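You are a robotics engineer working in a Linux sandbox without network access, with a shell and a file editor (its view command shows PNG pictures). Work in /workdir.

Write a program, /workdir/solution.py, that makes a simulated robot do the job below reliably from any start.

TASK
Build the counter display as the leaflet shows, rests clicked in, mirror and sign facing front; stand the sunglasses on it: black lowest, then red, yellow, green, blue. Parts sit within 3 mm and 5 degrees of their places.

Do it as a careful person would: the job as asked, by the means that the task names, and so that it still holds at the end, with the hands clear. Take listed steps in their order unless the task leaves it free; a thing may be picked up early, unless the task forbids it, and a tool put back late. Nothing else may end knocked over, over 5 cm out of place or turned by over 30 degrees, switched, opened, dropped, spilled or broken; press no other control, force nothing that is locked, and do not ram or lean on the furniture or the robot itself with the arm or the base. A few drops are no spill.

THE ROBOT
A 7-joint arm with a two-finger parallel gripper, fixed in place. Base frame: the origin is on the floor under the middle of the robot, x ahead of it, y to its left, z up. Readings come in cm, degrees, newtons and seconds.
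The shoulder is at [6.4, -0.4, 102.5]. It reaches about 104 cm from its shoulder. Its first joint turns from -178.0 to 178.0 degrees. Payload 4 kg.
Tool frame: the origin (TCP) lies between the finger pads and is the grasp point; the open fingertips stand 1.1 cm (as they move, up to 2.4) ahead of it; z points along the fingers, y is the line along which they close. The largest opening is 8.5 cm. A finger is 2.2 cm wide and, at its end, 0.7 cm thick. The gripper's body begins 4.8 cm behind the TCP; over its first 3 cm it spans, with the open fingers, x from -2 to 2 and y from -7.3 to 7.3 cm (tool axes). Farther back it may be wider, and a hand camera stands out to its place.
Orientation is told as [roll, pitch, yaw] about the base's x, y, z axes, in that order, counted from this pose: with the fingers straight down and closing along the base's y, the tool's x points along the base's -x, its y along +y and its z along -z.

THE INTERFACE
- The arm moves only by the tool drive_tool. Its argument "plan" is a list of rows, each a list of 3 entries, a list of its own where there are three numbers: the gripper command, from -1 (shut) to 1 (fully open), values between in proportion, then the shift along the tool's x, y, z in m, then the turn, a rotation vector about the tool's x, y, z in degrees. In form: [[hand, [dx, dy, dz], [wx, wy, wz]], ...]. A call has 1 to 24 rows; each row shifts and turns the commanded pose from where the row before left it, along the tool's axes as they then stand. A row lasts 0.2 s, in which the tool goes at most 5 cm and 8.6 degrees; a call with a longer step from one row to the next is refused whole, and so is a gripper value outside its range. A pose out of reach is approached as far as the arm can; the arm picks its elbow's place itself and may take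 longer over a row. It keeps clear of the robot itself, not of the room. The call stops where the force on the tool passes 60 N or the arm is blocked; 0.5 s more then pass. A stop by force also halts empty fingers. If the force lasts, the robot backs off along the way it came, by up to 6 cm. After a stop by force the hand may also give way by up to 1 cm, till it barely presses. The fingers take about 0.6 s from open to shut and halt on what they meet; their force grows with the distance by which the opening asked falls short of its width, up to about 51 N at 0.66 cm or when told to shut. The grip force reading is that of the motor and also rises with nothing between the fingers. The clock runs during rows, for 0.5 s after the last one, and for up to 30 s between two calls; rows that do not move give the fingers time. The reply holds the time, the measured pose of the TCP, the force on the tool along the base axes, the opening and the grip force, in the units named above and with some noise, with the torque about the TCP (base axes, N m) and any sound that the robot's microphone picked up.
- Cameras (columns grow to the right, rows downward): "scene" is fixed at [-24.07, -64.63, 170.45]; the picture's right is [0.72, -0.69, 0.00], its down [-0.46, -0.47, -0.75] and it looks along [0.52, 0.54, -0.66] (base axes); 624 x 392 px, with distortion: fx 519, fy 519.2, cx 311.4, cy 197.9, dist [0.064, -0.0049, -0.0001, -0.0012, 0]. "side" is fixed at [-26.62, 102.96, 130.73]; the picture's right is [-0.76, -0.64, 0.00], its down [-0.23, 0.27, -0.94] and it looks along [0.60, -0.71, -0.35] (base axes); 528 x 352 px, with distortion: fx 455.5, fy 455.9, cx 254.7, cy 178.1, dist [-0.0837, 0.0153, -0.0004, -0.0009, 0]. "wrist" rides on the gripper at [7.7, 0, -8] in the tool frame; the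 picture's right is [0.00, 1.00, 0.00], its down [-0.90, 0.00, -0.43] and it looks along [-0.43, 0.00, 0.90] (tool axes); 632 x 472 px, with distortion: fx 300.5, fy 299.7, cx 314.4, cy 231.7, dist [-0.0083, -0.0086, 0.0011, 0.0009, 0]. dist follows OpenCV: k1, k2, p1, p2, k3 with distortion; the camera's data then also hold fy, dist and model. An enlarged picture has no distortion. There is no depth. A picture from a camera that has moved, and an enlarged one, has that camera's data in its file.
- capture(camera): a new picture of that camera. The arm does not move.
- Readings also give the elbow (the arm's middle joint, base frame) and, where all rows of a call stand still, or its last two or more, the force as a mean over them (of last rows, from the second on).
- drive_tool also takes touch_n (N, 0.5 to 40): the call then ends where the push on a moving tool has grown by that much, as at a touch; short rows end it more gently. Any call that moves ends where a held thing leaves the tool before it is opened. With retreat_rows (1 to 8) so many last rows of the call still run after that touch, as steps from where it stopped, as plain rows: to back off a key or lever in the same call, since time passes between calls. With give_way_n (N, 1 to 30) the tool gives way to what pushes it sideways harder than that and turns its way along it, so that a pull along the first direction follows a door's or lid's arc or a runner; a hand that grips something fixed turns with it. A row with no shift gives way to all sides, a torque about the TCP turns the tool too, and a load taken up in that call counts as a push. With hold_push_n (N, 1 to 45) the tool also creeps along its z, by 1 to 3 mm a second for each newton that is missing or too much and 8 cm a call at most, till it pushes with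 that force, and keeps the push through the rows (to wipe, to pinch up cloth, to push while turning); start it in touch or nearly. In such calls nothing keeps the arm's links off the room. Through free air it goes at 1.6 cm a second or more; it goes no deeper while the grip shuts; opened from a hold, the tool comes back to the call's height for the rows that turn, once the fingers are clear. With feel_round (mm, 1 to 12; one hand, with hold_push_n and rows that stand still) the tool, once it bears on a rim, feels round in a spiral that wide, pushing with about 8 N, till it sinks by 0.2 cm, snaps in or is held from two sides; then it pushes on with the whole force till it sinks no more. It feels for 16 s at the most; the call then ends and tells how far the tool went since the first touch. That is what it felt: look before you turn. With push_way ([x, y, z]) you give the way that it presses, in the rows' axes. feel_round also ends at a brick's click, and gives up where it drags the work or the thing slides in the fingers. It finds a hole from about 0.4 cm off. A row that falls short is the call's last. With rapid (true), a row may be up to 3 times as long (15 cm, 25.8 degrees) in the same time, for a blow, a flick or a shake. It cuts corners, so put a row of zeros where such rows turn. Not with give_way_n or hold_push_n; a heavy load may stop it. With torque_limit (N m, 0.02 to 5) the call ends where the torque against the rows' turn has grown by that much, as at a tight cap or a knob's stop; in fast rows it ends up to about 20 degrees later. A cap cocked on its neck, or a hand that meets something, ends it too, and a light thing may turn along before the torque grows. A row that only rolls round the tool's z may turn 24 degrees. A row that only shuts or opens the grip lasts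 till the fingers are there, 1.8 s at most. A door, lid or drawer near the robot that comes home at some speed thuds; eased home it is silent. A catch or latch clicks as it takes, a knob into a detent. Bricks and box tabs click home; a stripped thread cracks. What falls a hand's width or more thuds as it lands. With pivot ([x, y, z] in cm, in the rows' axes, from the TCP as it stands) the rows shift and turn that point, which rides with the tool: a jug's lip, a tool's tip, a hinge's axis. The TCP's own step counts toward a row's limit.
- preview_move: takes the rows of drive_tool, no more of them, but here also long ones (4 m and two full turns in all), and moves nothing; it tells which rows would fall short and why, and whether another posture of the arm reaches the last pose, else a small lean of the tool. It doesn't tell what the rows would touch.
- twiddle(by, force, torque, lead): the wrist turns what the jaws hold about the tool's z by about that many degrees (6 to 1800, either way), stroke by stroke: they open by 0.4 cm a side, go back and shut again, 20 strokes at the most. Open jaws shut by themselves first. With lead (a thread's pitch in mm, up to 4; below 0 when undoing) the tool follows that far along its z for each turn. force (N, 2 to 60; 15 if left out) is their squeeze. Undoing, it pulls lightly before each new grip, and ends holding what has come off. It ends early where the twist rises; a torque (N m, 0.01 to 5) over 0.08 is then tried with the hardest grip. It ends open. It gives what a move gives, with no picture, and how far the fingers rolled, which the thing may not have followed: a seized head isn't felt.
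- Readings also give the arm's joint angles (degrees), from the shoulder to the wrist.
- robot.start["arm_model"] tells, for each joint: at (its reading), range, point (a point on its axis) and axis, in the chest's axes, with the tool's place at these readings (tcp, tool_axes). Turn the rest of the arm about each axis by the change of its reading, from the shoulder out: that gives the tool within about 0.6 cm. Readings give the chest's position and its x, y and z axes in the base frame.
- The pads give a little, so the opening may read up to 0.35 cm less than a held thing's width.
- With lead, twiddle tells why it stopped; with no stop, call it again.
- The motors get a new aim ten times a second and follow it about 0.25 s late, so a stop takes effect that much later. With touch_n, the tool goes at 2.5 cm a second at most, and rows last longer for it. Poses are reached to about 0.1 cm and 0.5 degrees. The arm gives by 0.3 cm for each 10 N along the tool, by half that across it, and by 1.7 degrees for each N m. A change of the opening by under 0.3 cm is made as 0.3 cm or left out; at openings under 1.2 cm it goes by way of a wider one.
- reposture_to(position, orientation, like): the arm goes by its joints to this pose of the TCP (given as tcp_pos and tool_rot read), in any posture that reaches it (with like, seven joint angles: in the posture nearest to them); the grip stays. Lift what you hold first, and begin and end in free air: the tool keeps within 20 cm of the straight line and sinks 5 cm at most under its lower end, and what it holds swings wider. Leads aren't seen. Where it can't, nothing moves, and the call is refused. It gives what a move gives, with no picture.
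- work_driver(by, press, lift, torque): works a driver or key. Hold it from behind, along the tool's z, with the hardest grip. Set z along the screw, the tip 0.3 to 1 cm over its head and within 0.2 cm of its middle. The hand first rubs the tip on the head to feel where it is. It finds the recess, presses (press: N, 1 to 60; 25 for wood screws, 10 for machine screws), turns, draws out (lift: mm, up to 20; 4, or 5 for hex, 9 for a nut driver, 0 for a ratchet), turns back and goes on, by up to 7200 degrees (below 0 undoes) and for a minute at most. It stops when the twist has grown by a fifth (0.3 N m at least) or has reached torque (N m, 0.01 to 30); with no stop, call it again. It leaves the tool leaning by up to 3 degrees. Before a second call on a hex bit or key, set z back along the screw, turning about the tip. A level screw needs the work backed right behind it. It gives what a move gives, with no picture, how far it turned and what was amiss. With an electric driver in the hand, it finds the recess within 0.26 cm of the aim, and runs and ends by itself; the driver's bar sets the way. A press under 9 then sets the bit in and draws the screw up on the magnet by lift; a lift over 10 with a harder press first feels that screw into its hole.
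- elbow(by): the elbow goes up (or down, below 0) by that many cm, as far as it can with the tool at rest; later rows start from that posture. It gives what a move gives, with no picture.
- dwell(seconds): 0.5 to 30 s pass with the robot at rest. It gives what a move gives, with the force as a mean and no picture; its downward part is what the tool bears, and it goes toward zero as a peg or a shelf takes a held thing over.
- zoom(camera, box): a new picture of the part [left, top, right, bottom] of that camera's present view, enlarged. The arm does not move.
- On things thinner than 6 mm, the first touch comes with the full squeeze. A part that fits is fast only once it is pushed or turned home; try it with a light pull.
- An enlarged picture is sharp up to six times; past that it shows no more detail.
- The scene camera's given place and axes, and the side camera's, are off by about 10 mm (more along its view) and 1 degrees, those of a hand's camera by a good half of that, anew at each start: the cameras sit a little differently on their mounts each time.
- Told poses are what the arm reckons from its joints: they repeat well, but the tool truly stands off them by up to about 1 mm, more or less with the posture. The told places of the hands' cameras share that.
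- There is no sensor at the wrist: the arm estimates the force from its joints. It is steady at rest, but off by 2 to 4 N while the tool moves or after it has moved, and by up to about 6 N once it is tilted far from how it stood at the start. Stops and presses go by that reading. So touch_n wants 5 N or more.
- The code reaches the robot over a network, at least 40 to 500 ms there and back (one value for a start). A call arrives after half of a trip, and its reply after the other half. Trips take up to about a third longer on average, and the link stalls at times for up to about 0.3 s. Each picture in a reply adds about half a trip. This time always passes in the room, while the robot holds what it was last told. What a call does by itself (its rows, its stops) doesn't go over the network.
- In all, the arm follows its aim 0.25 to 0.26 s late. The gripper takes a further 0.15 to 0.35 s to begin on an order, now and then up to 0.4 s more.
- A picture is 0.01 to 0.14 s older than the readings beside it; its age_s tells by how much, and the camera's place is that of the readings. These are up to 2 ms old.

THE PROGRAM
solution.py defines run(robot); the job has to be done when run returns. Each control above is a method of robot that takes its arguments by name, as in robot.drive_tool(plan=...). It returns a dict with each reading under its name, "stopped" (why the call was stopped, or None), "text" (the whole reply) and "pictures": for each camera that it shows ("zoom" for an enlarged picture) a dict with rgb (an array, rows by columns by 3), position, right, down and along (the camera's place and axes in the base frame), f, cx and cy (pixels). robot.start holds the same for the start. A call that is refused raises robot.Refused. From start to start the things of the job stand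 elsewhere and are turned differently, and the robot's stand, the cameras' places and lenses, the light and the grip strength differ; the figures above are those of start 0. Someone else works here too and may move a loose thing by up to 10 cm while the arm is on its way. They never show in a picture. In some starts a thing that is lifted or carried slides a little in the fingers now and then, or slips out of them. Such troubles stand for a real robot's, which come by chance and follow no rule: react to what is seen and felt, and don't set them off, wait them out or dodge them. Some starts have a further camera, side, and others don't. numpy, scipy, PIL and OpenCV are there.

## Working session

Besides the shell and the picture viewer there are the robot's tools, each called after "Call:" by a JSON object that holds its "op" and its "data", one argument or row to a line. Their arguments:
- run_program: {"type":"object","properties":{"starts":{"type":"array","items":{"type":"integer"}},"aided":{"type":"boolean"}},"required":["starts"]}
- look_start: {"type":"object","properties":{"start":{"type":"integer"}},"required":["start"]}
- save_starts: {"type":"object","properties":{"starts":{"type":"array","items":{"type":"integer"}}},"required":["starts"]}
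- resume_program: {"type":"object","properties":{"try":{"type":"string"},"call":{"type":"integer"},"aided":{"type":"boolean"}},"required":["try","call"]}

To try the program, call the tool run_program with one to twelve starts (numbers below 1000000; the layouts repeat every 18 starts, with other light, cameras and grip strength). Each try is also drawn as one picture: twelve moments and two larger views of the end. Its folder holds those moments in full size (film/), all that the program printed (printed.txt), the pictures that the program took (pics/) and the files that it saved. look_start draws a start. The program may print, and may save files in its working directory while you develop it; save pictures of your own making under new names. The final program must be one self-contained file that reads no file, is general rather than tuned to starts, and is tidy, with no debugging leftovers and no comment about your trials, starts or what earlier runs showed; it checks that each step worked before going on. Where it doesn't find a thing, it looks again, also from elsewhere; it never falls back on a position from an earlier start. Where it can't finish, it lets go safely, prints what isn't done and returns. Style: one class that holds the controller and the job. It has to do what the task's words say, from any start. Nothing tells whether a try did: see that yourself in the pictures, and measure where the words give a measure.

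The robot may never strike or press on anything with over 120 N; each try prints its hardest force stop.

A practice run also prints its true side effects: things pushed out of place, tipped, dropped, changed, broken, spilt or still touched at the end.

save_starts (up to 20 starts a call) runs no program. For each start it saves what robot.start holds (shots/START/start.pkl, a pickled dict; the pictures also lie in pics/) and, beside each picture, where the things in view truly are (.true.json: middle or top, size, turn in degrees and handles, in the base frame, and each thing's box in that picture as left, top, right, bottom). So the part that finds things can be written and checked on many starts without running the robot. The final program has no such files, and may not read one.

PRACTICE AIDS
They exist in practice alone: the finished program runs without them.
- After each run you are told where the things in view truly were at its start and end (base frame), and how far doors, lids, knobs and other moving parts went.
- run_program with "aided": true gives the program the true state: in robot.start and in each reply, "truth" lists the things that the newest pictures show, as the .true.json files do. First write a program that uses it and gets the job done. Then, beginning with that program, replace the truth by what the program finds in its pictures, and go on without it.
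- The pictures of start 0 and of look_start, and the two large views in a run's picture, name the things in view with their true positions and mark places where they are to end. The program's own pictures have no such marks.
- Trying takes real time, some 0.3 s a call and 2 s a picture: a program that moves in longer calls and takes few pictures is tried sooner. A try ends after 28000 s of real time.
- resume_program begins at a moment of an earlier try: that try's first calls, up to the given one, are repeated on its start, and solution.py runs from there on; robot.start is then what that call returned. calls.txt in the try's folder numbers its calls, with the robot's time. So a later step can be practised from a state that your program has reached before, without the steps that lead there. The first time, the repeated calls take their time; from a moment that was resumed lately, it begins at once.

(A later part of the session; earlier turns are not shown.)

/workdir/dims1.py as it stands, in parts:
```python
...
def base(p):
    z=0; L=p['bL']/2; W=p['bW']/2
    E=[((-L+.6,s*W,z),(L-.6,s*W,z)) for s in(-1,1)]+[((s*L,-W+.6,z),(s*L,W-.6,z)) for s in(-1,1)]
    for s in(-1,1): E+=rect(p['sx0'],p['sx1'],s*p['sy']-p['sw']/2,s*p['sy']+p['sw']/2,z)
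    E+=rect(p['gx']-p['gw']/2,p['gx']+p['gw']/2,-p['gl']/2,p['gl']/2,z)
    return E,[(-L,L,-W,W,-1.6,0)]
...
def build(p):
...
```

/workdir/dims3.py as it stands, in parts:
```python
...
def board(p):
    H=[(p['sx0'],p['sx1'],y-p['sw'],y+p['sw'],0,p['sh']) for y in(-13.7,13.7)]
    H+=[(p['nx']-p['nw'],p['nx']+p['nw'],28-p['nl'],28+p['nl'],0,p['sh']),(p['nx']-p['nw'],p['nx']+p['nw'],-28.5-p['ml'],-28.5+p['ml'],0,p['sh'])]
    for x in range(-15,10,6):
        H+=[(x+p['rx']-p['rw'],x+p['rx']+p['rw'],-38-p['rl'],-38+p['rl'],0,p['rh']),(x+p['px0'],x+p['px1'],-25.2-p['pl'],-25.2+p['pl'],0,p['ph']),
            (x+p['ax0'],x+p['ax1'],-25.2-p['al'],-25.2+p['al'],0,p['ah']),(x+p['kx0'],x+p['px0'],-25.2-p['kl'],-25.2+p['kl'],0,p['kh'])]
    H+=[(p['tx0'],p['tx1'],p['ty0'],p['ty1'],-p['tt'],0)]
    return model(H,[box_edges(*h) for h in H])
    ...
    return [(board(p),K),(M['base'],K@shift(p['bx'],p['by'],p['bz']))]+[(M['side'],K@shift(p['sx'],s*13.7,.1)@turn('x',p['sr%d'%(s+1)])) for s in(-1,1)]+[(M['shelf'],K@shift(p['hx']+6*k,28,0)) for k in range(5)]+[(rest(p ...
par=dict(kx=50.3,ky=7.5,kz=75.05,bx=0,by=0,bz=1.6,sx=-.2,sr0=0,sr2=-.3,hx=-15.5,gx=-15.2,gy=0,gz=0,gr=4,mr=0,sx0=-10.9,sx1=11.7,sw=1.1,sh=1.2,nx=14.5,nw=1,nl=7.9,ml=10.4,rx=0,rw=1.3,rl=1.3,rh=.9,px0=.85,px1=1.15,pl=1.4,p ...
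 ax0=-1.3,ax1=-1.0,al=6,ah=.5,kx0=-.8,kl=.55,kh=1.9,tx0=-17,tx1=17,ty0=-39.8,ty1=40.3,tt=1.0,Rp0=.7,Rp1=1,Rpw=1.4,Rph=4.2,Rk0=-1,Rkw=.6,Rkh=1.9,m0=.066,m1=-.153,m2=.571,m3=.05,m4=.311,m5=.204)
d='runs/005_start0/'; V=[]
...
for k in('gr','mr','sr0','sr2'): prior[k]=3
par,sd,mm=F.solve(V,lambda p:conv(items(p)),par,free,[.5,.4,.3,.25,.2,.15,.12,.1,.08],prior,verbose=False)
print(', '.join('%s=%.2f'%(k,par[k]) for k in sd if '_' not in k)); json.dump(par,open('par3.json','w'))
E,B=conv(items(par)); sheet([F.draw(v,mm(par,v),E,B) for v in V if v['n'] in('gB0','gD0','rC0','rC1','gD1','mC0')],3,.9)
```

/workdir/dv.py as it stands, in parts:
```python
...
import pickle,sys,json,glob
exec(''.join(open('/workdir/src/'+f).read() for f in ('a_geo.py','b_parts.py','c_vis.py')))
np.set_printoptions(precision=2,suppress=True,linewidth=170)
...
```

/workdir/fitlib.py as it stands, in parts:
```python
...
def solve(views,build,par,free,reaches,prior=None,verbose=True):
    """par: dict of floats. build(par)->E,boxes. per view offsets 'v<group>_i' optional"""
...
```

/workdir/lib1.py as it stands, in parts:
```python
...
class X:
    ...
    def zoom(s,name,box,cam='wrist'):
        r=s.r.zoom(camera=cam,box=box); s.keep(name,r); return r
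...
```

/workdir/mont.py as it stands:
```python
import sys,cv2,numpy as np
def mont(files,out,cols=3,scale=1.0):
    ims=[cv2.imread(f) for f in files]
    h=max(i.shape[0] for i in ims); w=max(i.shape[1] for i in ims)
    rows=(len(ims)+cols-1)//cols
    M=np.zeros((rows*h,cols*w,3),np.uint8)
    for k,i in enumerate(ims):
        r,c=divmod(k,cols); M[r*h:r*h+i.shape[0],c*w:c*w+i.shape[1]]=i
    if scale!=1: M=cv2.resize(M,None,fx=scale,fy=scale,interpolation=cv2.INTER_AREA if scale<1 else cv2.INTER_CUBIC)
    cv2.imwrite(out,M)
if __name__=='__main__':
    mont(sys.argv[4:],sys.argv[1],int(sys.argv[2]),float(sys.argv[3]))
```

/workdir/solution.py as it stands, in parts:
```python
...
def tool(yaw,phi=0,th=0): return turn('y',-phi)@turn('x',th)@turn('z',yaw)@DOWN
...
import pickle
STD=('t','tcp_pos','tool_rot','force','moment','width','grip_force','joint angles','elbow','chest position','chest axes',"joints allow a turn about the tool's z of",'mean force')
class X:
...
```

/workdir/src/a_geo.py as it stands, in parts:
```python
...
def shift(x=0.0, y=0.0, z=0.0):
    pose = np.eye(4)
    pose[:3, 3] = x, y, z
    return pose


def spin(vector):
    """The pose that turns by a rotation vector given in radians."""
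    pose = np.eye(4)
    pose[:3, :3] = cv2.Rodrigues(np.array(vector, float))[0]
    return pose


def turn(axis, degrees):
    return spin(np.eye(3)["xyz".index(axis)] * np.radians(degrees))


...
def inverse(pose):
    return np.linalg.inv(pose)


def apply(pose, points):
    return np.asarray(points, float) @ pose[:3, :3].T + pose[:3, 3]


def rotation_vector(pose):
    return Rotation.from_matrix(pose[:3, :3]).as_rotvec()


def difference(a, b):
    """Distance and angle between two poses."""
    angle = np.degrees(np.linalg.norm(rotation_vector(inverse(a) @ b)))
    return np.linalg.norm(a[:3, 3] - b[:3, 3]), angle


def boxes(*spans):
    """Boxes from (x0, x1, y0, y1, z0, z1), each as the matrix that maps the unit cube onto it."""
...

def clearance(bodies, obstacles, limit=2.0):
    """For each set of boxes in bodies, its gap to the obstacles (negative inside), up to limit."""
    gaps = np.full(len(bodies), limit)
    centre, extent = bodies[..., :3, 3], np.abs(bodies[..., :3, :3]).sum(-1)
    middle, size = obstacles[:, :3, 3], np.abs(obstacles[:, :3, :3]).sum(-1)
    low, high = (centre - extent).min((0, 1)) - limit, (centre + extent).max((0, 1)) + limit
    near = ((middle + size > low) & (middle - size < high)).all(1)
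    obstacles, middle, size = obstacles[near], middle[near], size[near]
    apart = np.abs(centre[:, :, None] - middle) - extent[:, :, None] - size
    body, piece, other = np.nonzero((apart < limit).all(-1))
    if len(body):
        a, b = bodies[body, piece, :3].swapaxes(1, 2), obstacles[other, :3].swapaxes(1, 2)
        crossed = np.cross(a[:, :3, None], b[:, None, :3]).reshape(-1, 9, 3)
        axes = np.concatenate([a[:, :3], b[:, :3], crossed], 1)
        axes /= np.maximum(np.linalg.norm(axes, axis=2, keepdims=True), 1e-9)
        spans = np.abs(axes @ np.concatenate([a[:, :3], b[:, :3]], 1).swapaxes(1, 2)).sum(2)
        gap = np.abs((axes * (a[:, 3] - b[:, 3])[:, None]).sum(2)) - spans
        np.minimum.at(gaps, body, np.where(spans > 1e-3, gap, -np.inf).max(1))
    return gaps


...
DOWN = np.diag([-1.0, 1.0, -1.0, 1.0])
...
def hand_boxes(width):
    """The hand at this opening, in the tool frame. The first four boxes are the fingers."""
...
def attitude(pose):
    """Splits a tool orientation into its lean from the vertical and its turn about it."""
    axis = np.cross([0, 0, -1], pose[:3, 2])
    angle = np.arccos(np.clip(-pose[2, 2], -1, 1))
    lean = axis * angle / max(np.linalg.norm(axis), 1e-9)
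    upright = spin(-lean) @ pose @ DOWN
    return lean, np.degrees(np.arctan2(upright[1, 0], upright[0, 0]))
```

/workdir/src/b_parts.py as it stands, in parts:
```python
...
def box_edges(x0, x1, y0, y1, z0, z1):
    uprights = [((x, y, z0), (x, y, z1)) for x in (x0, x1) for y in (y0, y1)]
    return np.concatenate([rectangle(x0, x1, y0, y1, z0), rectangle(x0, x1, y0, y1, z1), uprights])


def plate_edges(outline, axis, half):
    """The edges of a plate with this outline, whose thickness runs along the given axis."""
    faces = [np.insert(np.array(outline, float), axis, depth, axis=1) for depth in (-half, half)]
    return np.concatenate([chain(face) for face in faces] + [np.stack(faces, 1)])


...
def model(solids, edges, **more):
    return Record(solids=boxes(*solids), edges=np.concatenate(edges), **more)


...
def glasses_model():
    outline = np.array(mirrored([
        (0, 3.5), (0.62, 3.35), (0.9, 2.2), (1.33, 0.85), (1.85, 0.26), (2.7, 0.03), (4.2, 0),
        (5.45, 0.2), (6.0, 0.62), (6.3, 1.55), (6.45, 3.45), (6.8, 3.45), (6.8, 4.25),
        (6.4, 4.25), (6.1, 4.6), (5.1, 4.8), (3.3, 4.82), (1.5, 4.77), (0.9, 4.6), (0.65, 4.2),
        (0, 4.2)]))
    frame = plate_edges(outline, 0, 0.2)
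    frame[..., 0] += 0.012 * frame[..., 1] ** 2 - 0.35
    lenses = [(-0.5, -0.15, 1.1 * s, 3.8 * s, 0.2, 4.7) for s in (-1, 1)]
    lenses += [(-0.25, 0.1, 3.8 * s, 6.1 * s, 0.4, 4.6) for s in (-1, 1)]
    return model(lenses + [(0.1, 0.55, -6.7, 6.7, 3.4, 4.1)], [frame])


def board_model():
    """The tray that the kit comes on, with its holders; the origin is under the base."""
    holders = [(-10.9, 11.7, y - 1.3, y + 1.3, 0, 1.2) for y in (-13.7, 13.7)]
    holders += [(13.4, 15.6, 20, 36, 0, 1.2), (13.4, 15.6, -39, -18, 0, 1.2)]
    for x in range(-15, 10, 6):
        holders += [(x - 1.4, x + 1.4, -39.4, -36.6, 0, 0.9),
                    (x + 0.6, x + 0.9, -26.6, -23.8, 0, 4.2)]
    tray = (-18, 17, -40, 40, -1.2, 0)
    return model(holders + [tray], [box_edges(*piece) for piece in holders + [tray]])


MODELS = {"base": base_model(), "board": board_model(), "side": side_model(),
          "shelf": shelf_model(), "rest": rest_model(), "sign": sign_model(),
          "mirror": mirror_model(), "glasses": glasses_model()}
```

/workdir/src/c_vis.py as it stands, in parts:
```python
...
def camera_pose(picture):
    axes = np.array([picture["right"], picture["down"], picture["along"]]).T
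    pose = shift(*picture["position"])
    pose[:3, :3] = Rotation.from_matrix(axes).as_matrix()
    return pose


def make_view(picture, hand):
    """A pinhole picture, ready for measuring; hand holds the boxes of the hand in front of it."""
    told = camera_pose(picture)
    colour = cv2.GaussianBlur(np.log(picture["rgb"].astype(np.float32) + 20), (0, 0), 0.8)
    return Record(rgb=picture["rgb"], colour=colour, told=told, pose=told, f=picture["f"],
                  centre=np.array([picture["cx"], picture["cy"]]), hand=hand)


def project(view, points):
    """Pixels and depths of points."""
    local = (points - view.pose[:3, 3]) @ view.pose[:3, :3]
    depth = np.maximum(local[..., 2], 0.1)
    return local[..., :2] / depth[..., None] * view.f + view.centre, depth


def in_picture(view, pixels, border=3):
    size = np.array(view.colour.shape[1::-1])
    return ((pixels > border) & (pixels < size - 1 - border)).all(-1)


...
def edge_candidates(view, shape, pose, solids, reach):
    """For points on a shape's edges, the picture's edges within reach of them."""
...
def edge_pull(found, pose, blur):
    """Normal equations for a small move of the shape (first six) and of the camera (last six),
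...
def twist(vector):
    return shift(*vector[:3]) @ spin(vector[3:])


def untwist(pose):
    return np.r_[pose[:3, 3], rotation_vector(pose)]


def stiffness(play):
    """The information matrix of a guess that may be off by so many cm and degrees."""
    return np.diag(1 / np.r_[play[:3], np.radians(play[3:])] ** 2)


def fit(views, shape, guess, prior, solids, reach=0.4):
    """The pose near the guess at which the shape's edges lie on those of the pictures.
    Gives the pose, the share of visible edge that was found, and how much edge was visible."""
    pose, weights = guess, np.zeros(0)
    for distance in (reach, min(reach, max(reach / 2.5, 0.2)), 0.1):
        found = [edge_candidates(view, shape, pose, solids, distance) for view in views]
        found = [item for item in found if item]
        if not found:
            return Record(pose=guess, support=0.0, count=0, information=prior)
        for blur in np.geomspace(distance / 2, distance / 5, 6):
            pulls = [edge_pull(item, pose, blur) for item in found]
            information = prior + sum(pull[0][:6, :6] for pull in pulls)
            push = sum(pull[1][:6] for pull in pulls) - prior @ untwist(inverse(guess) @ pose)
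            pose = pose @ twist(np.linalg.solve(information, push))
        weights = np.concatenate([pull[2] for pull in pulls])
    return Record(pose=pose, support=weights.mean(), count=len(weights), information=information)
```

View /workdir/v/a.png

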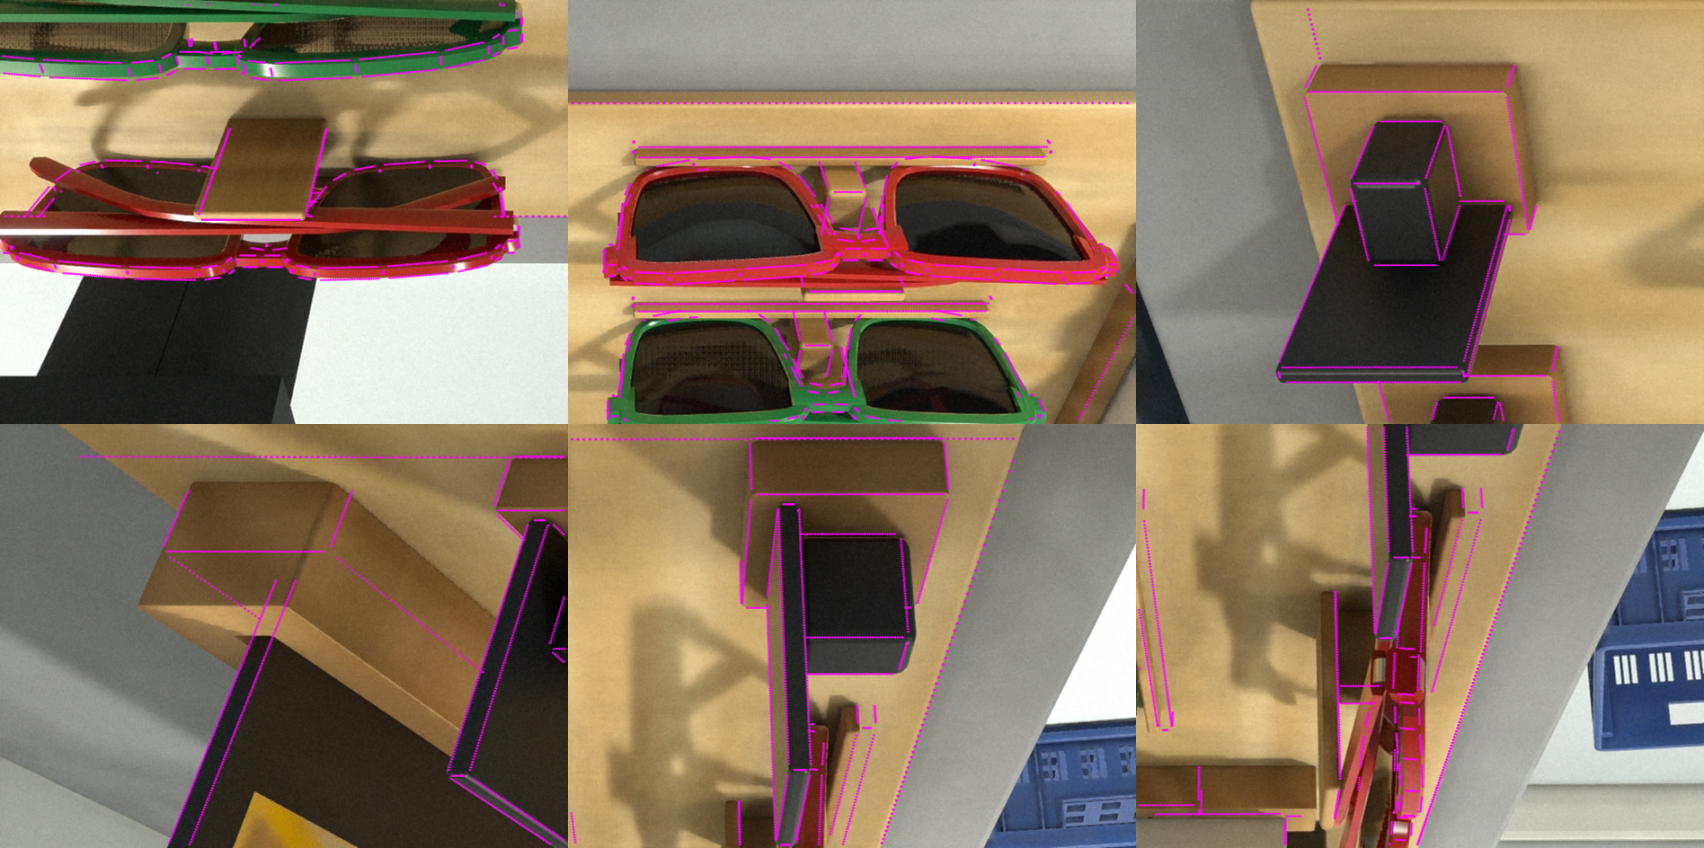

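```bash
cd /workdir && sed -i "s/(p\['nx'\]-p\['nw'\],p\['nx'\]+p\['nw'\],-28.5-p\['ml'\],-28.5+p\['ml'\],0,p\['sh'\])/(p['nx']-p['mw'],p['nx']+p['mw'],-28.5-p['ml'],-28.5+p['ml'],0,p['mh'])/; s/28+p\['nl'\],0,p\['sh'\]/28+p['nl'],0,p['nh']/; s/px0=.85,px1=1.15/px0=.73,px1=1.03,mh=2.0,mw=1.1,nh=1.1/; s/ax0=-1.3,ax1=-1.0,al=6,ah=.5/ax0=-1.1,ax1=-.8,al=6,ah=.55/; s/tx0=-17,tx1=17,ty0=-39.8,ty1=40.3,tt=1.0/tx0=-17.45,tx1=17,ty0=-40.5,ty1=40.5,tt=1.0/; s/kx=50.3,ky=7.5,kz=75.05/kx=50.34,ky=7.54,kz=75.12/; s/\[.5,.4,.3,.25,.2,.15,.12,.1,.08\]/[.25,.2,.15,.12,.1,.08,.06]/; s/rw=1.3,rl=1.3/rw=1.4,rl=1.6/; s/sx1=11.7/sx1=12/; s/gx=-15.2,/gx=-15.3,/" dims3.py && sed -i "s/in('gB0','gD0','rC0','rC1','gD1','mC0')\],3,.9/in('gB0','rC1','mC0','gB','mD0','sA')],3,.9/" dims3.py && python3 dims3.py
```

```text
kx=50.36, ky=7.55, kz=75.17, bx=0.00, by=-0.01, bz=1.61, sx=-0.18, sr0=-0.05, sr2=-0.03, hx=-15.50, gx=-15.28, gy=-0.03, gz=0.06, gr=3.98, mr=0.03, sx0=-10.91, sx1=12.00, sw=1.09, sh=1.18, nx=14.52, nw=1.15, nl=7.98, ml=10.47, rx=0.02, rw=1.39, rl=1.59, rh=0.94, px0=0.75, px1=0.92, mh=2.18, mw=1.09, nh=0.93, pl=1.30, ph=4.29, ax0=-1.06, ax1=-0.76, al=5.96, ah=0.56, kx0=-0.71, kl=0.55, kh=1.76, tx0=-17.49, tx1=16.90, ty0=-40.46, ty1=40.52, tt=0.87, Rp0=0.71, Rp1=1.00, Rpw=1.36, Rph=4.15, Rk0=-0.95, Rkw=0.54, Rkh=1.76, m0=0.11, m1=-0.04, m2=0.51, m3=0.08, m4=0.31, m5=0.21
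```

View /workdir/v/a.png

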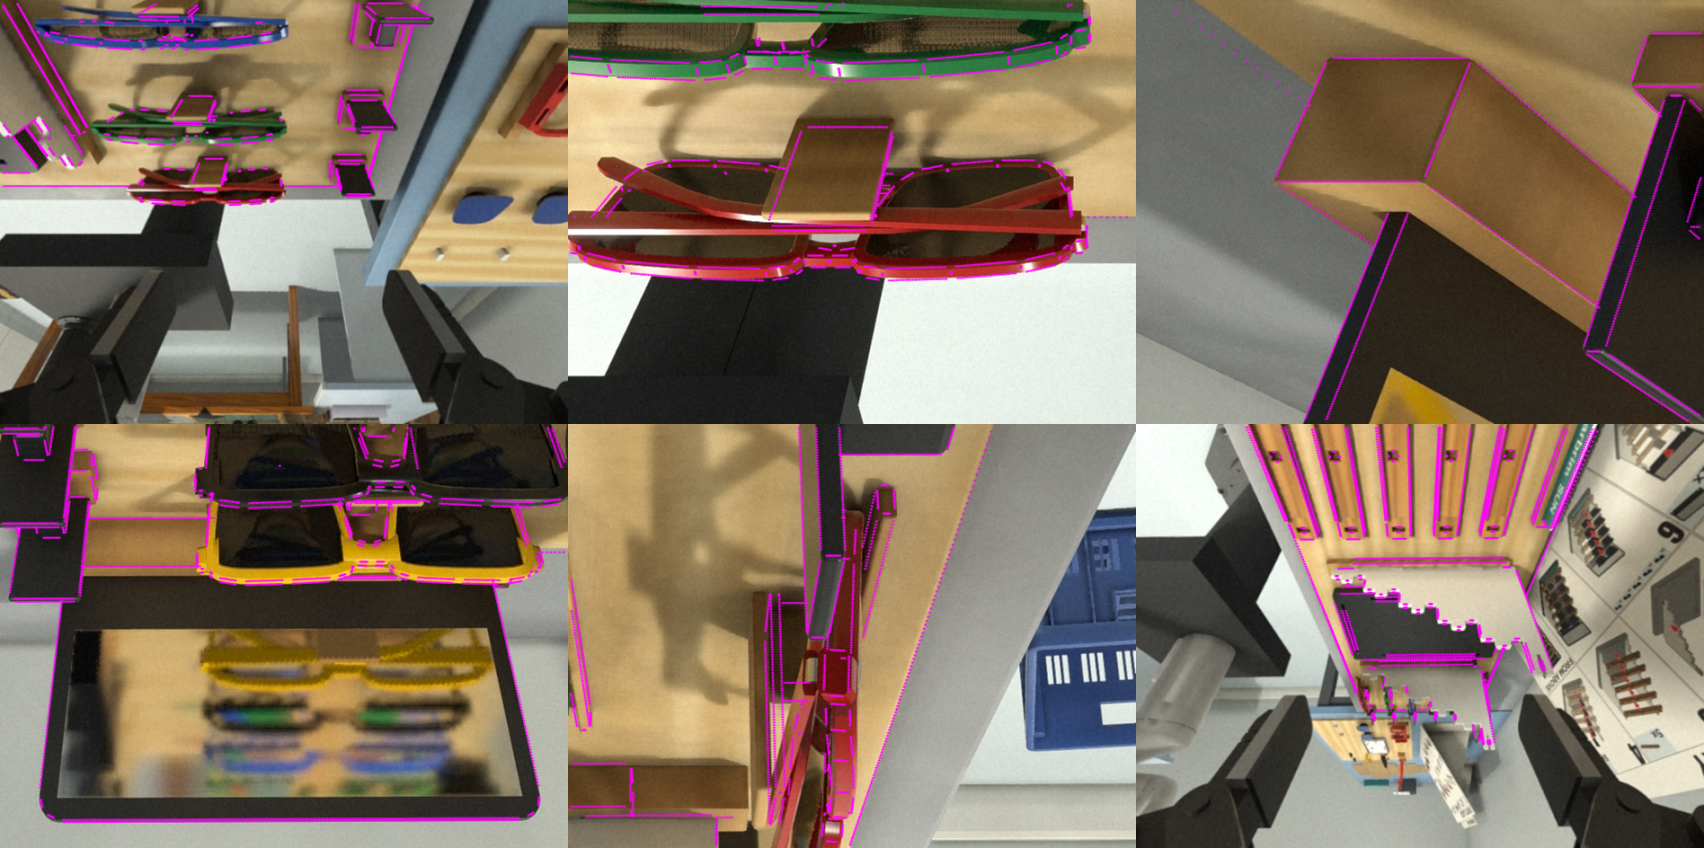

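```bash
cd /workdir/runs/004_start0 && python3 ../../mont.py ../../v/a.png 4 0.6 leaf0.png leaf1.png leaf2.png leaf3.png leaf4.png leaf5.png leaf6.png leaf7.png
```

```text
(no output)
```

View /workdir/v/a.png

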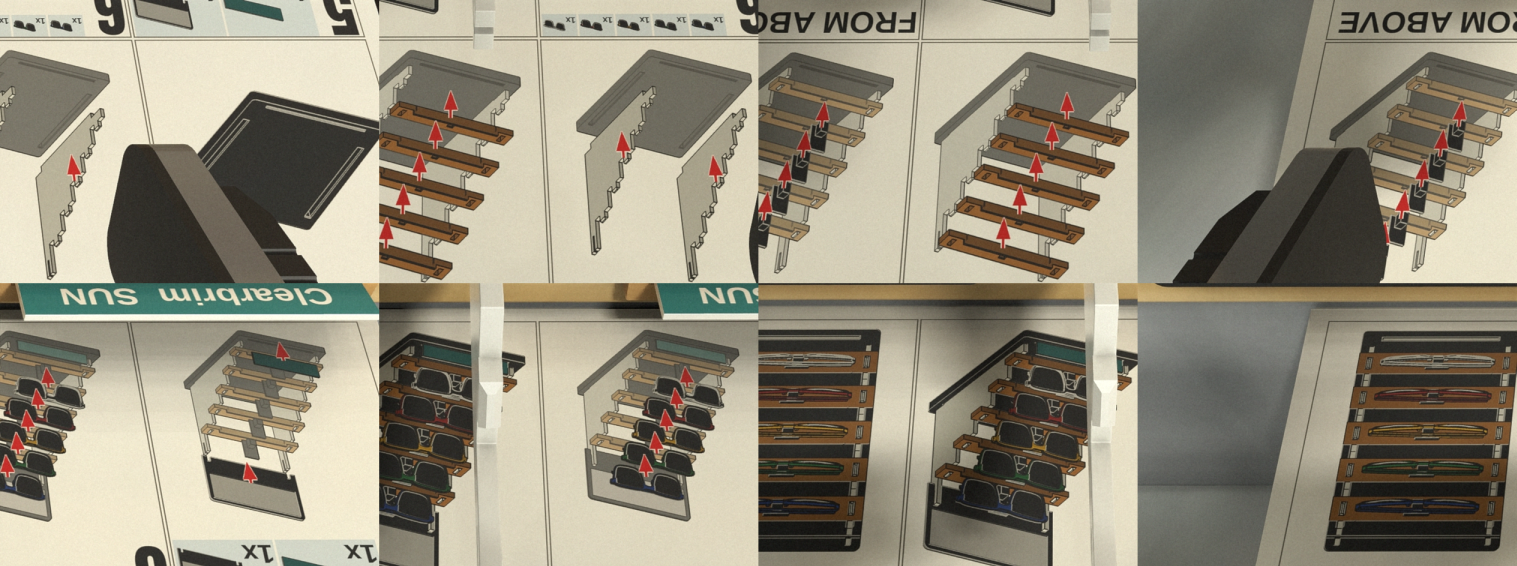

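```bash
cd /workdir && python3 - <<'E'
import cv2,numpy as np
im=cv2.imread('runs/004_start0/leaf7.png')
src=np.float32([[380,80],[632,80],[588,447],[310,447]])
c=cv2.resize(im[70:460,300:632],None,fx=3,fy=3,interpolation=cv2.INTER_CUBIC)
cv2.imwrite('v/a.png',np.clip(c*1.5,0,255).astype(np.uint8)[:800])
E
```

```text
(no output)
```

View /workdir/v/a.png

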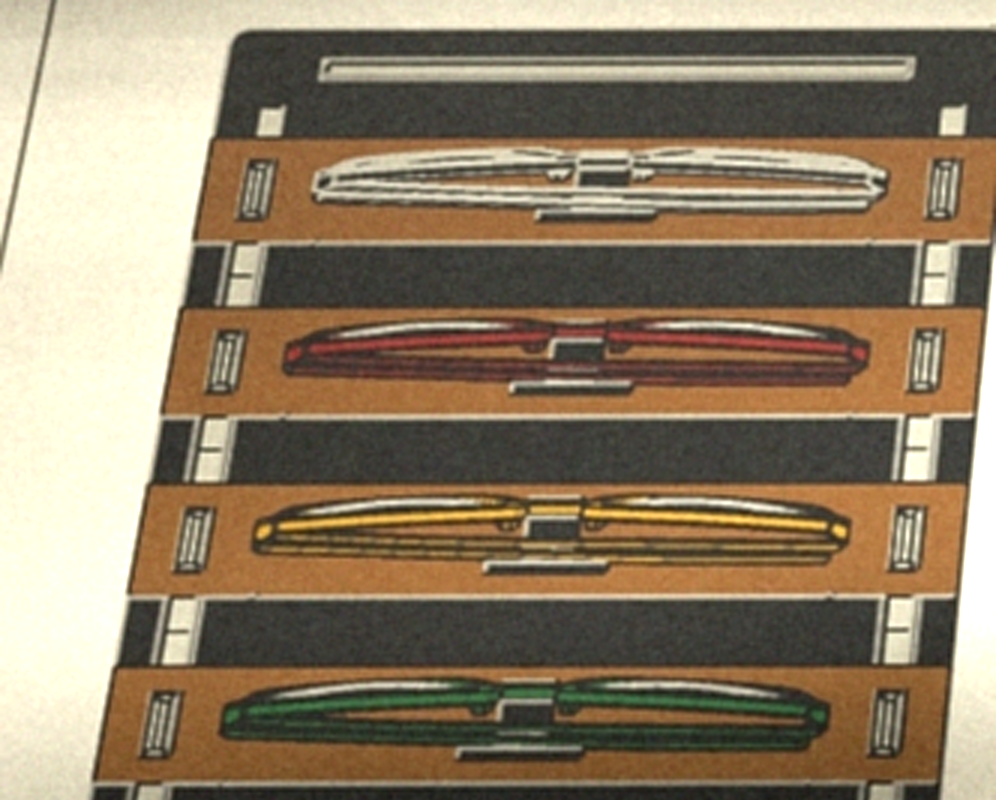

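```bash
cd /workdir
cd src && python3 - <<'E'
s=open('b_parts.py').read()
a=s.index("    frame = plate_edges(outline, 0, 0.2)"); b=s.index("MODELS =")
s=s[:a]+'''    frame = plate_edges(outline, 0, 0.2)
    frame[..., 0] += 0.0135 * frame[..., 1] ** 2 - 0.35
    lenses = [(-0.5, -0.15, 1.1 * s, 3.8 * s, 0.2, 4.7) for s in (-1, 1)]
    lenses += [(-0.2, 0.15, 3.8 * s, 6.1 * s, 0.4, 4.6) for s in (-1, 1)]
    return model(lenses + [(0.55, 1.0, -6.6, 6.6, 3.4, 4.1)], [frame])


def board_model():
    """The tray that the kit comes on, with its holders; the origin is under the base."""
    holders = [(-10.9, 12, y - 1.1, y + 1.1, 0, 1.2) for y in (-13.7, 13.7)]
    holders += [(13.4, 15.6, 20, 36, 0, 1.0), (13.4, 15.6, -39, -18, 0, 2.2)]
    for x in range(-15, 10, 6):
        holders += [(x - 1.4, x + 1.4, -39.6, -36.4, 0, 0.9),
                    (x + 1.03, x + 1.33, -26.6, -23.8, 0, 4.2),
                    (x - 0.7, x + 1.03, -25.75, -24.65, 0, 1.8),
                    (x - 1.06, x - 0.78, -31.2, -19.2, 0, 0.6)]
    tray = (-17.5, 17, -40.5, 40.5, -0.9, 0)
    return model(holders + [tray], [box_edges(*piece) for piece in holders + [tray]])


'''+s[b:]+'''
# The table, the leaflet that leans behind the tray, and the neighbouring work, in the tray's frame.
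SURROUNDINGS = np.concatenate([
    boxes((-21, 40, -50, 50, -10, -0.9), (-25, 40, 45, 120, -10, 12), (-40, 40, -120, -52, -10, 30)),
    shift(17.1) @ turn("y", 14.6) @ boxes((0, 3, -5, 90, -1, 30))])
'''
open('b_parts.py','w').write(s)
s=open('a_geo.py').read()
s=s.replace('''def clearance(bodies''','''def grown(solids, margin):
    result = solids.copy()
    result[:, :3, :3] *= 1 + margin / np.linalg.norm(solids[:, :3, :3], axis=1, keepdims=True)
    return result


def clearance(bodies''')
s+='''

def glide(start, end, shares, extra_turn=0):
    """Poses on the way between two poses; extra_turn adds whole turns about the vertical."""
    (lean, heading), (new_lean, new_heading) = attitude(start), attitude(end)
    swing = (new_heading - heading + 180) % 360 - 180 + 360 * extra_turn
    return [shift(*(start[:3, 3] + (end[:3, 3] - start[:3, 3]) * share))
            @ spin(lean + (new_lean - lean) * share) @ turn("z", heading + swing * share) @ DOWN
            for share in shares]
'''
open('a_geo.py','w').write(s)
open('c_vis.py','a').write('''

def calibrate(views, shape, guess, solids, mount):
    """Finds the camera's true seat on the hand, and the shape's pose, from several views."""
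    pose = guess
    prior = np.diag(1 / np.r_[[5] * 3, np.radians([1, 1, 5]), [0.6] * 3, np.radians([0.6] * 3)] ** 2)
    for distance in (1.6, 1.0, 0.6, 0.3, 0.15, 0.1):
        for view in views:
            view.pose = view.told @ mount
        found = [edge_candidates(view, shape, pose, solids, distance) for view in views]
        found = [item for item in found if item]
        for blur in np.geomspace(distance / 2, distance / 5, 6):
            pulls = [edge_pull(item, pose, blur) for item in found]
            offset = np.r_[untwist(inverse(guess) @ pose), untwist(mount)]
            step = np.linalg.solve(prior + sum(pull[0] for pull in pulls),
                                   sum(pull[1] for pull in pulls) - prior @ offset)
            pose, mount = pose @ twist(step[:6]), mount @ twist(step[6:])
            for view in views:
                view.pose = view.told @ mount
    return pose, mount, min((pull[2].mean() for pull in pulls), default=0.0)


def on_plane(view, pixels, height):
    """Where the rays through these pixels meet the level plane at this height."""
    rays = np.c_[(pixels - view.centre) / view.f, np.ones(len(pixels))] @ view.pose[:3, :3].T
    eye = view.pose[:3, 3]
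    return eye + rays * ((height - eye[2]) / np.minimum(rays[:, 2], -0.05))[:, None]


def base_guesses(view):
    """Poses of the dark rectangles in a view that have the base's proportions."""
    grey = view.colour.mean(2)
    guesses = []
    for drop in (0.55, 0.75, 0.95):
        dark = (grey < np.percentile(grey, 70) - drop).astype(np.uint8)
        dark = cv2.morphologyEx(dark, cv2.MORPH_OPEN, np.ones((7, 7), np.uint8))
        for contour in cv2.findContours(dark, cv2.RETR_EXTERNAL, cv2.CHAIN_APPROX_NONE)[0]:
            pixels = contour[:, 0].astype(float)
            if cv2.contourArea(contour) < 3000 or not in_picture(view, pixels).all():
                continue
            eye = view.pose[:3, 3]
            flat = on_plane(view, pixels, eye[2] - 50)[:, :2].astype(np.float32)
            middle, size, angle = cv2.minAreaRect(flat)
            if not 1.3 < max(size) / min(size) < 1.8 or cv2.contourArea(flat) < 0.85 * np.prod(size):
                continue
            angle = (angle + (90 if size[0] < size[1] else 0) + 90) % 180 - 90
            centre = eye + (np.r_[middle, eye[2] - 50] - eye) * np.sqrt(29 * 19 / np.prod(size))
            guesses.append(shift(*centre) @ turn("z", angle))
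    return guesses


def group(members):
    """One rigid shape from pairs of a shape and its pose."""
    return Record(solids=np.concatenate([pose @ shape.solids for shape, pose in members]),
                  edges=np.concatenate([apply(pose, shape.edges) for shape, pose in members]))
''')
E
cat > d_ctl.py <<'E'


# ---------------------------------------------------------------------------- the job


class DisplayBuilder:
    """Drives the arm, keeps track of the parts by sight, and builds the display."""

    def __init__(self, robot):
        self.robot = robot
        self.heard = ""
        self.read(robot.start)
        self.opening = self.width
        self.arm = robot.start["arm_model"]
        self.chest = shift(*robot.start["chest position"])
        self.chest[:3, :3] = np.array(robot.start["chest axes"]).T
        points = apply(self.chest, self.arm["point"])
        self.shoulder = np.r_[points[0, :2], points[1, 2]]
        self.upper_arm = np.linalg.norm(points[3] - points[1])
        self.forearm = np.linalg.norm(points[5] - points[3])
        self.hand_length = np.linalg.norm(apply(self.chest, self.arm["tcp"]) - points[5])
        picture = robot.start["pictures"]["wrist"]
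        self.lens = Record(f=picture["f"], centre=np.array([picture["cx"], picture["cy"]]),
                           size=np.array(picture["rgb"].shape[1::-1]),
                           seat=inverse(self.tool) @ camera_pose(picture))
        self.mount = np.eye(4)
        self.frames = {}
        self.parts = []

    # ------------------------------------------------------------------------ the arm

    def read(self, reply):
        """Takes over the readings of a reply. Out of contact, the tool is where it is aimed."""
        self.tool = shift(*reply["tcp_pos"])
        self.tool[:3, :3] = Rotation.from_euler("xyz", reply["tool_rot"], degrees=True).as_matrix()
        self.aim = self.tool = self.tool @ DOWN
        self.width = reply["width"]
        self.force = np.array(reply["force"])
        self.joints = np.array(reply["joint angles"])
        self.stopped = reply.get("stopped")
        self.heard += " ".join(line for line in reply.get("text", "").splitlines()
                               if line.startswith("heard"))

    def posture(self, poses):
        """For tool poses, with the elbow up: the room left before the arm's limits (negative
        where it can't get there), the wrist's bend and the last joint's angle."""
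        poses = np.array(poses)
        way = poses[:, :3, 2]
        span = poses[:, :3, 3] - self.hand_length * way - self.shoulder
        length = np.linalg.norm(span, axis=1, keepdims=True)
        ahead = span / length
        up = (0, 0, 1) - ahead * ahead[:, 2:]
        up /= np.linalg.norm(up, axis=1, keepdims=True)
        near = (length ** 2 + self.upper_arm ** 2 - self.forearm ** 2) / (2 * length)
        forearm = span - near * ahead - np.sqrt(np.maximum(self.upper_arm ** 2 - near ** 2, 0)) * up
        forearm /= np.linalg.norm(forearm, axis=1, keepdims=True)
        bend = np.degrees(np.arccos(np.clip((forearm * way).sum(1), -1, 1)))
        roll = np.degrees(np.arctan2(-(forearm * poses[:, :3, 1]).sum(1),
                                     (forearm * poses[:, :3, 0]).sum(1)))
        room = np.min([self.upper_arm + self.forearm - 0.7 - length[:, 0], length[:, 0] - 27,
                       (112 - bend) / 2, (bend - 12) / 2], axis=0)
        return room, bend, roll

    def eased(self, pose):
        """The pose, leaned about the TCP just enough to be in reach."""
        if self.posture([pose])[0][0] >= 0:
            return pose
        out = pose[:3, 3] - self.shoulder
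        axis = np.cross(out, (0, 0, 1)) / np.linalg.norm(out[:2])
        angles = np.radians(sorted(np.arange(-40, 60, 0.5), key=abs))
        poses = np.tile(pose, (len(angles), 1, 1))
        poses[:, :3, :3] = Rotation.from_rotvec(angles[:, None] * axis).as_matrix() @ pose[:3, :3]
        return poses[np.argmax(np.minimum(self.posture(poses)[0], 0))]

    def run_rows(self, poses, **guards):
        """Leads the tool through the poses, one row each. Tells whether it went all the way."""
        grip = float(np.clip(self.opening / 4.25 - 1, -1, 1))
        poses = list(poses) + [poses[-1]]
        for first in range(0, len(poses), 24):
            batch = poses[first:first + 24]
            steps = [inverse(a) @ b for a, b in zip([self.aim] + batch, batch)]
            plan = [[grip, (step[:3, 3] / 100).tolist(), np.degrees(rotation_vector(step)).tolist()]
                    for step in steps]
            self.read(self.robot.drive_tool(plan=plan, **guards))
            if self.stopped or "out of reach" in self.robot_text():
                return False
            if first + 24 < len(poses):
                self.aim = batch[-1]
        return True

    def robot_text(self):
        return ""

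    def follow(self, path, pace=4.0, **guards):
        """Goes along a path of poses at this pace (cm a row), starting and ending gently."""
        path = [self.aim] + list(path)
        costs = [max(distance, angle / 1.8) for distance, angle in map(difference, path, path[1:])]
        marks = np.r_[0, np.cumsum(costs)]
        stops, done = [], 0.0
        while done < marks[-1] - 1e-6 or not stops:
            done = min(marks[-1], done + min(pace, 1.2 + done, 0.8 + (marks[-1] - done) / 2))
            stops.append(done)
        poses = []
        for stop in stops:
            index = int(np.clip(np.searchsorted(marks, stop) - 1, 0, len(costs) - 1))
            share = (stop - marks[index]) / costs[index] if costs[index] > 1e-9 else 1.0
            start, end = path[index], path[index + 1]
            pose = start @ spin(rotation_vector(inverse(start) @ end) * share)
            pose[:3, 3] = start[:3, 3] + (end[:3, 3] - start[:3, 3]) * share
            poses.append(pose)
        return self.run_rows(poses, **guards)

    def settle(self, pose):
        """Takes out what is left between the tool and a pose that it has been sent to."""
        for _ in range(2):
            distance, angle = difference(self.tool, pose)
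            if distance < 0.07 and angle < 0.3:
                break
            self.follow([pose], pace=1.0)

    def set_opening(self, opening):
        aim, self.opening = self.aim, opening
        if self.run_rows([aim]):
            self.aim = aim

    def joints_for(self, pose):
        """Joint angles that put the tool at this pose with the elbow up."""
        span = pose[:3, 3] - self.hand_length * pose[:3, 2] - self.shoulder
        _, bend, roll = self.posture([pose])
        length, a, b = np.linalg.norm(span), self.upper_arm, self.forearm
        lift = np.arccos(span[2] / length) - np.arccos((a * a + length ** 2 - b * b) / (2 * a * length))
        fold = np.pi - np.arccos((a * a + b * b - length ** 2) / (2 * a * b))
        return np.array([np.degrees(np.arctan2(span[1], span[0])), np.degrees(lift), 0,
                         np.degrees(fold), 0, bend[0], np.clip(roll[0], -170, 170)])

    def straighten(self, pose):
        """Goes to an upright pose in free air with the elbow up and the wrist unwound."""
        angles = Rotation.from_matrix((pose @ DOWN)[:3, :3]).as_euler("xyz", degrees=True)
        try:
            self.read(self.robot.reposture_to(position=pose[:3, 3].tolist(), orientation=angles.tolist(),
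                                              like=self.joints_for(pose).tolist()))
        except self.robot.Refused:
            self.travel(pose)

    # ------------------------------------------------------------------------ the room

    def pose_of(self, part):
        return (self.tool if part.anchor == "tool" else self.frames[part.anchor]) @ part.local

    def put(self, part, pose, anchor):
        part.anchor = anchor
        part.local = inverse(self.tool if anchor == "tool" else self.frames[anchor]) @ pose

    def solids(self, without=()):
        """The boxes of all things whose place is known, but for those left out."""
        things = [self.frames[name] @ MODELS[name].solids for name in ("board", "base")
                  if name in self.frames and name not in without]
        things += [self.pose_of(part) @ part.shape.solids for part in self.parts
                   if part.anchor and not any(part is other for other in without)]
        if "room" in self.frames:
            things.append(self.frames["room"] @ SURROUNDINGS)
        return np.concatenate(things + [np.zeros((0, 4, 4))])

    def held(self):
        return [part for part in self.parts if part.anchor == "tool"]

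    def gaps(self, poses, limit=2.0):
        """How far the hand, and what it holds, would be from everything else at these poses."""
        body = np.concatenate([hand_boxes(max(self.width, self.opening))]
                              + [part.local @ part.shape.solids for part in self.held()])
        return clearance(np.array(poses)[:, None] @ body, self.solids(self.held()), limit)

    def route(self, goal, height, back):
        """A path to the goal: up to a height, drawn back toward the robot, across, and down."""
        corners = [self.aim]
        for pose in (self.aim, goal):
            if height or back:
                corners.append(shift(-back, 0, max(height - pose[2, 3], 0)) @ pose)
        corners.append(goal)
        best = None
        for extra in (0, 1, -1):
            path = []
            for index, (start, end) in enumerate(zip(corners, corners[1:])):
                turns = extra if index == len(corners) // 2 - 1 else 0
                distance, angle = difference(start, end)
                count = int(max(distance / 1.5, (angle + 360 * abs(turns)) / 5)) + 1
                path += glide(start, end, np.arange(1, count + 1) / count, turns)
            path = [self.eased(pose) for pose in path[:-1]] + [goal]
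            roll = np.unwrap(np.r_[self.joints[6], self.posture([self.aim] + path)[2]], period=360)[1:]
            strain = np.abs(np.diff(roll)).sum() + 3 * max(abs(roll[-1]) - 165, 0)
            strain += 1000 * (np.abs(roll[1:]).max() > max(200, abs(roll[0]) + 5))
            if best is None or strain < best[0]:
                best = strain, path
            if strain < 120:
                break
        return best[1]

    def travel(self, goal):
        """Goes to the goal by the shortest of some routes that keeps clear of the room."""
        ends = self.gaps([self.aim, goal])
        floor = self.frames["board"][2, 3] if "board" in self.frames else goal[2, 3]
        low = max(self.aim[2, 3], goal[2, 3])
        choices = [(0, 0)] + sorted(((max(low, floor + 10) + rise, back) for rise in (0, 4, 9, 15, 22, 30)
                                     for back in (0, 6, 14)), key=lambda choice: choice[0] + 0.7 * choice[1])
        best = None
        for height, back in choices:
            path = self.route(goal, height, back)
            points = np.array(path)[:, :3, 3]
            wanted = np.minimum(ends[0] + 0.15 * np.linalg.norm(points - self.aim[:3, 3], axis=1),
                                ends[1] + 0.15 * np.linalg.norm(points - goal[:3, 3], axis=1))
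            spare = (self.gaps(path) - np.minimum(wanted - 0.15, 1.8)).min()
            spare = min(spare, self.posture(path)[0].min() + 0.5)
            if best is None or spare > best[0]:
                best = spare, path
            if spare >= 0:
                break
        arrived = self.follow(best[1])
        if arrived and max(np.divide(difference(self.tool, goal), (0.3, 1.0))) > 1:
            arrived = self.follow([goal])
        return arrived

    # ------------------------------------------------------------------------ looking

    def look(self, points=None, margin=1.0):
        """A picture from the hand's camera, enlarged to what it can see of these points."""
        size = self.lens.size
        low, extent = np.zeros(2), size.astype(float)
        if points is not None:
            camera = Record(pose=self.tool @ self.lens.seat @ self.mount, **vars(self.lens))
            pixels, depth = project(camera, np.reshape(points, (-1, 3)))
            border = (margin * self.lens.f / depth)[:, None]
            first = np.clip((pixels - border).min(0), 0, size)
            last = np.clip((pixels + border).max(0), 0, size)
            extent = size * np.clip(((last - first) / size).max(), 0.2, 1)
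            low = np.clip((first + last - extent) / 2, 0, size - extent)
        box = np.r_[low, low + extent].round().astype(int).tolist()
        picture = self.robot.zoom(camera="wrist", box=box)["pictures"]["zoom"]
        view = make_view(picture, self.tool @ grown(hand_boxes(self.width)[:13], 0.15))
        view.pose = view.told @ self.mount
        return view

    def viewpoint(self, target, distance, heading, lean=(0, 0), aside=0):
        """A tool pose from which the camera sees the target just clear of the fingers."""
        pose = turn("x", lean[0]) @ turn("y", lean[1]) @ turn("z", heading) @ DOWN
        sight = np.radians(aside)
        spot = self.lens.seat[:3, 3] + distance * np.array([-np.sin(sight), 0, np.cos(sight)])
        return self.eased(shift(*(target - pose[:3, :3] @ spot)) @ pose)

    def find_base(self):
        """Looks for the base from high up, from one place after another."""
        height = self.shoulder[2] + 14
        for x, y in ((45, 10), (45, -12), (45, 32), (58, 10), (32, 10)):
            self.travel(self.eased(shift(x, y, height) @ turn("z", -180) @ turn("y", 20) @ DOWN))
            view = self.look()
            fits = [fit([view], MODELS["base"], guess, stiffness([3, 3, 3, 1, 1, 5]), view.hand, 1.5)
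                    for guess in base_guesses(view)]
            best = max(fits, key=lambda found: found.support, default=None)
            if best and best.support > 0.4:
                return best.pose
        return None
E
cd /workdir && cat > devhook.py <<'E'


import pickle, time
def P6(T): return '[%.2f %.2f %.2f | %.2f %.2f %.2f]'%(*T[:3,3],*Rotation.from_matrix(T[:3,:3]).as_euler('xyz',degrees=True))
class Dev(DisplayBuilder):
    n=0
    def look(s,*a,**k):
        v=super().look(*a,**k); Dev.n+=1; v.n=Dev.n
        pickle.dump(dict(rgb=v.rgb,told=v.told,f=v.f,centre=v.centre,tool=s.tool,width=s.width,mount=s.mount,frames=dict(s.frames),parts=[(p.name,p.kind,p.anchor,p.local) for p in s.parts]),open('v%03d.pkl'%Dev.n,'wb'))
        return v
    def read(s,r):
        super().read(r); s.last=r
        if r.get('stopped') or 'out of reach' in r.get('text',''): print('   !',r['tcp_pos'],r['force'],[l[:110] for l in r['text'].split('\n') if l.startswith(('stop','out'))])
E
cat > e2.py <<'E'
def run(robot):
    s=Dev(robot); t0=time.time()
    print('q',s.joints,np.round(s.joints_for(s.tool)),s.upper_arm,s.forearm,s.hand_length)
    up=s.eased(shift(0,0,max(0,116-s.tool[2,3]))@s.tool); s.follow([up])
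    s.straighten(shift(40,10,116)@turn('z',-180)@DOWN); print('q',s.joints,np.round(s.joints_for(s.tool)))
    B=s.find_base(); print('base',P6(B))
    B=shift(*B[:3,3])@turn('z',np.degrees(np.arctan2(B[1,0],B[0,0])))
    s.frames.update(base=B,board=B@shift(0,0,-1.6),room=B@shift(0,0,-1.6))
    for y in(-13.7,13.7): s.parts.append(Record(name='side',kind='side',shape=MODELS['side'],anchor='board',local=shift(-.2,y,.1)))
    V=[]
    for d,h,lean,a in((42,-180,(0,-5),5),(38,-270,(-15,-10),5),(40,-180,(0,-35),5),(38,-90,(15,-10),5),(34,-15,(0,-25),5),(26,-15,(0,0),12)):
        G=s.viewpoint(B[:3,3],d,h,lean,a); ok=s.travel(G); V.append(s.look(apply(B,MODELS['base'].edges),3))
        print(ok,np.round(difference(s.tool,G),2),np.round(s.gaps([G],5),1),s.joints.round(),s.joints_for(s.tool).round())
    pose,s.mount,sup=calibrate(V,MODELS['base'],B,s.solids(('base',)),s.mount)
    print('cal',P6(pose),P6(s.mount),round(sup,2))
    B=pose; s.frames.update(base=B,board=B@shift(0,0,-1.6)); K=s.frames['board']
    for c,d,h,lean in(((-2,28,0),34,-90,(0,0)),((-2,28,0),30,-90,(20,-15)),((-2,-32,0),32,-180,(0,-15)),((-2,-32,0),30,-270,(0,-15))):
        G=s.viewpoint(apply(K,c),d,h,lean,8); ok=s.travel(G); s.look(apply(K,np.add(c,[(a,b,0) for a in(-18,18) for b in(-13,13)])))
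        print(ok,np.round(difference(s.tool,G),2),s.joints.round(),s.joints_for(s.tool).round())
    for w in(3,0): s.set_opening(w); s.look(apply(s.tool,[(a,b,c) for a in(-1,1) for b in(-3,3) for c in(-2,2.4)]))
    G=s.eased(B@shift(-6,0,3.4)@turn('z',-90)@DOWN); s.travel(G); s.settle(G); s.look(); z0=s.tool[2,3]; f0=s.force[2]
    for i in range(7):
        a=s.aim; n=shift(0,0,-.7 if i==0 else -.1)@a; s.follow([n],pace=.2); s.aim=n; print('(%.2f %.1f)'%(s.tool[2,3]-B[2,3],s.force[2]-f0),end='')
    s.follow([shift(0,0,10)@s.tool]); print(' t',s.last['t'],round(time.time()-t0))
E
cat > build.sh <<'E'
#!/bin/bash
# build.sh extra-files...
cd /workdir; cat src/a_geo.py src/b_parts.py src/c_vis.py src/d_ctl.py "$@" > solution.py; python3 -c "import solution"
E
chmod +x build.sh; ./build.sh devhook.py e2.py
```

```text
(no output)
```

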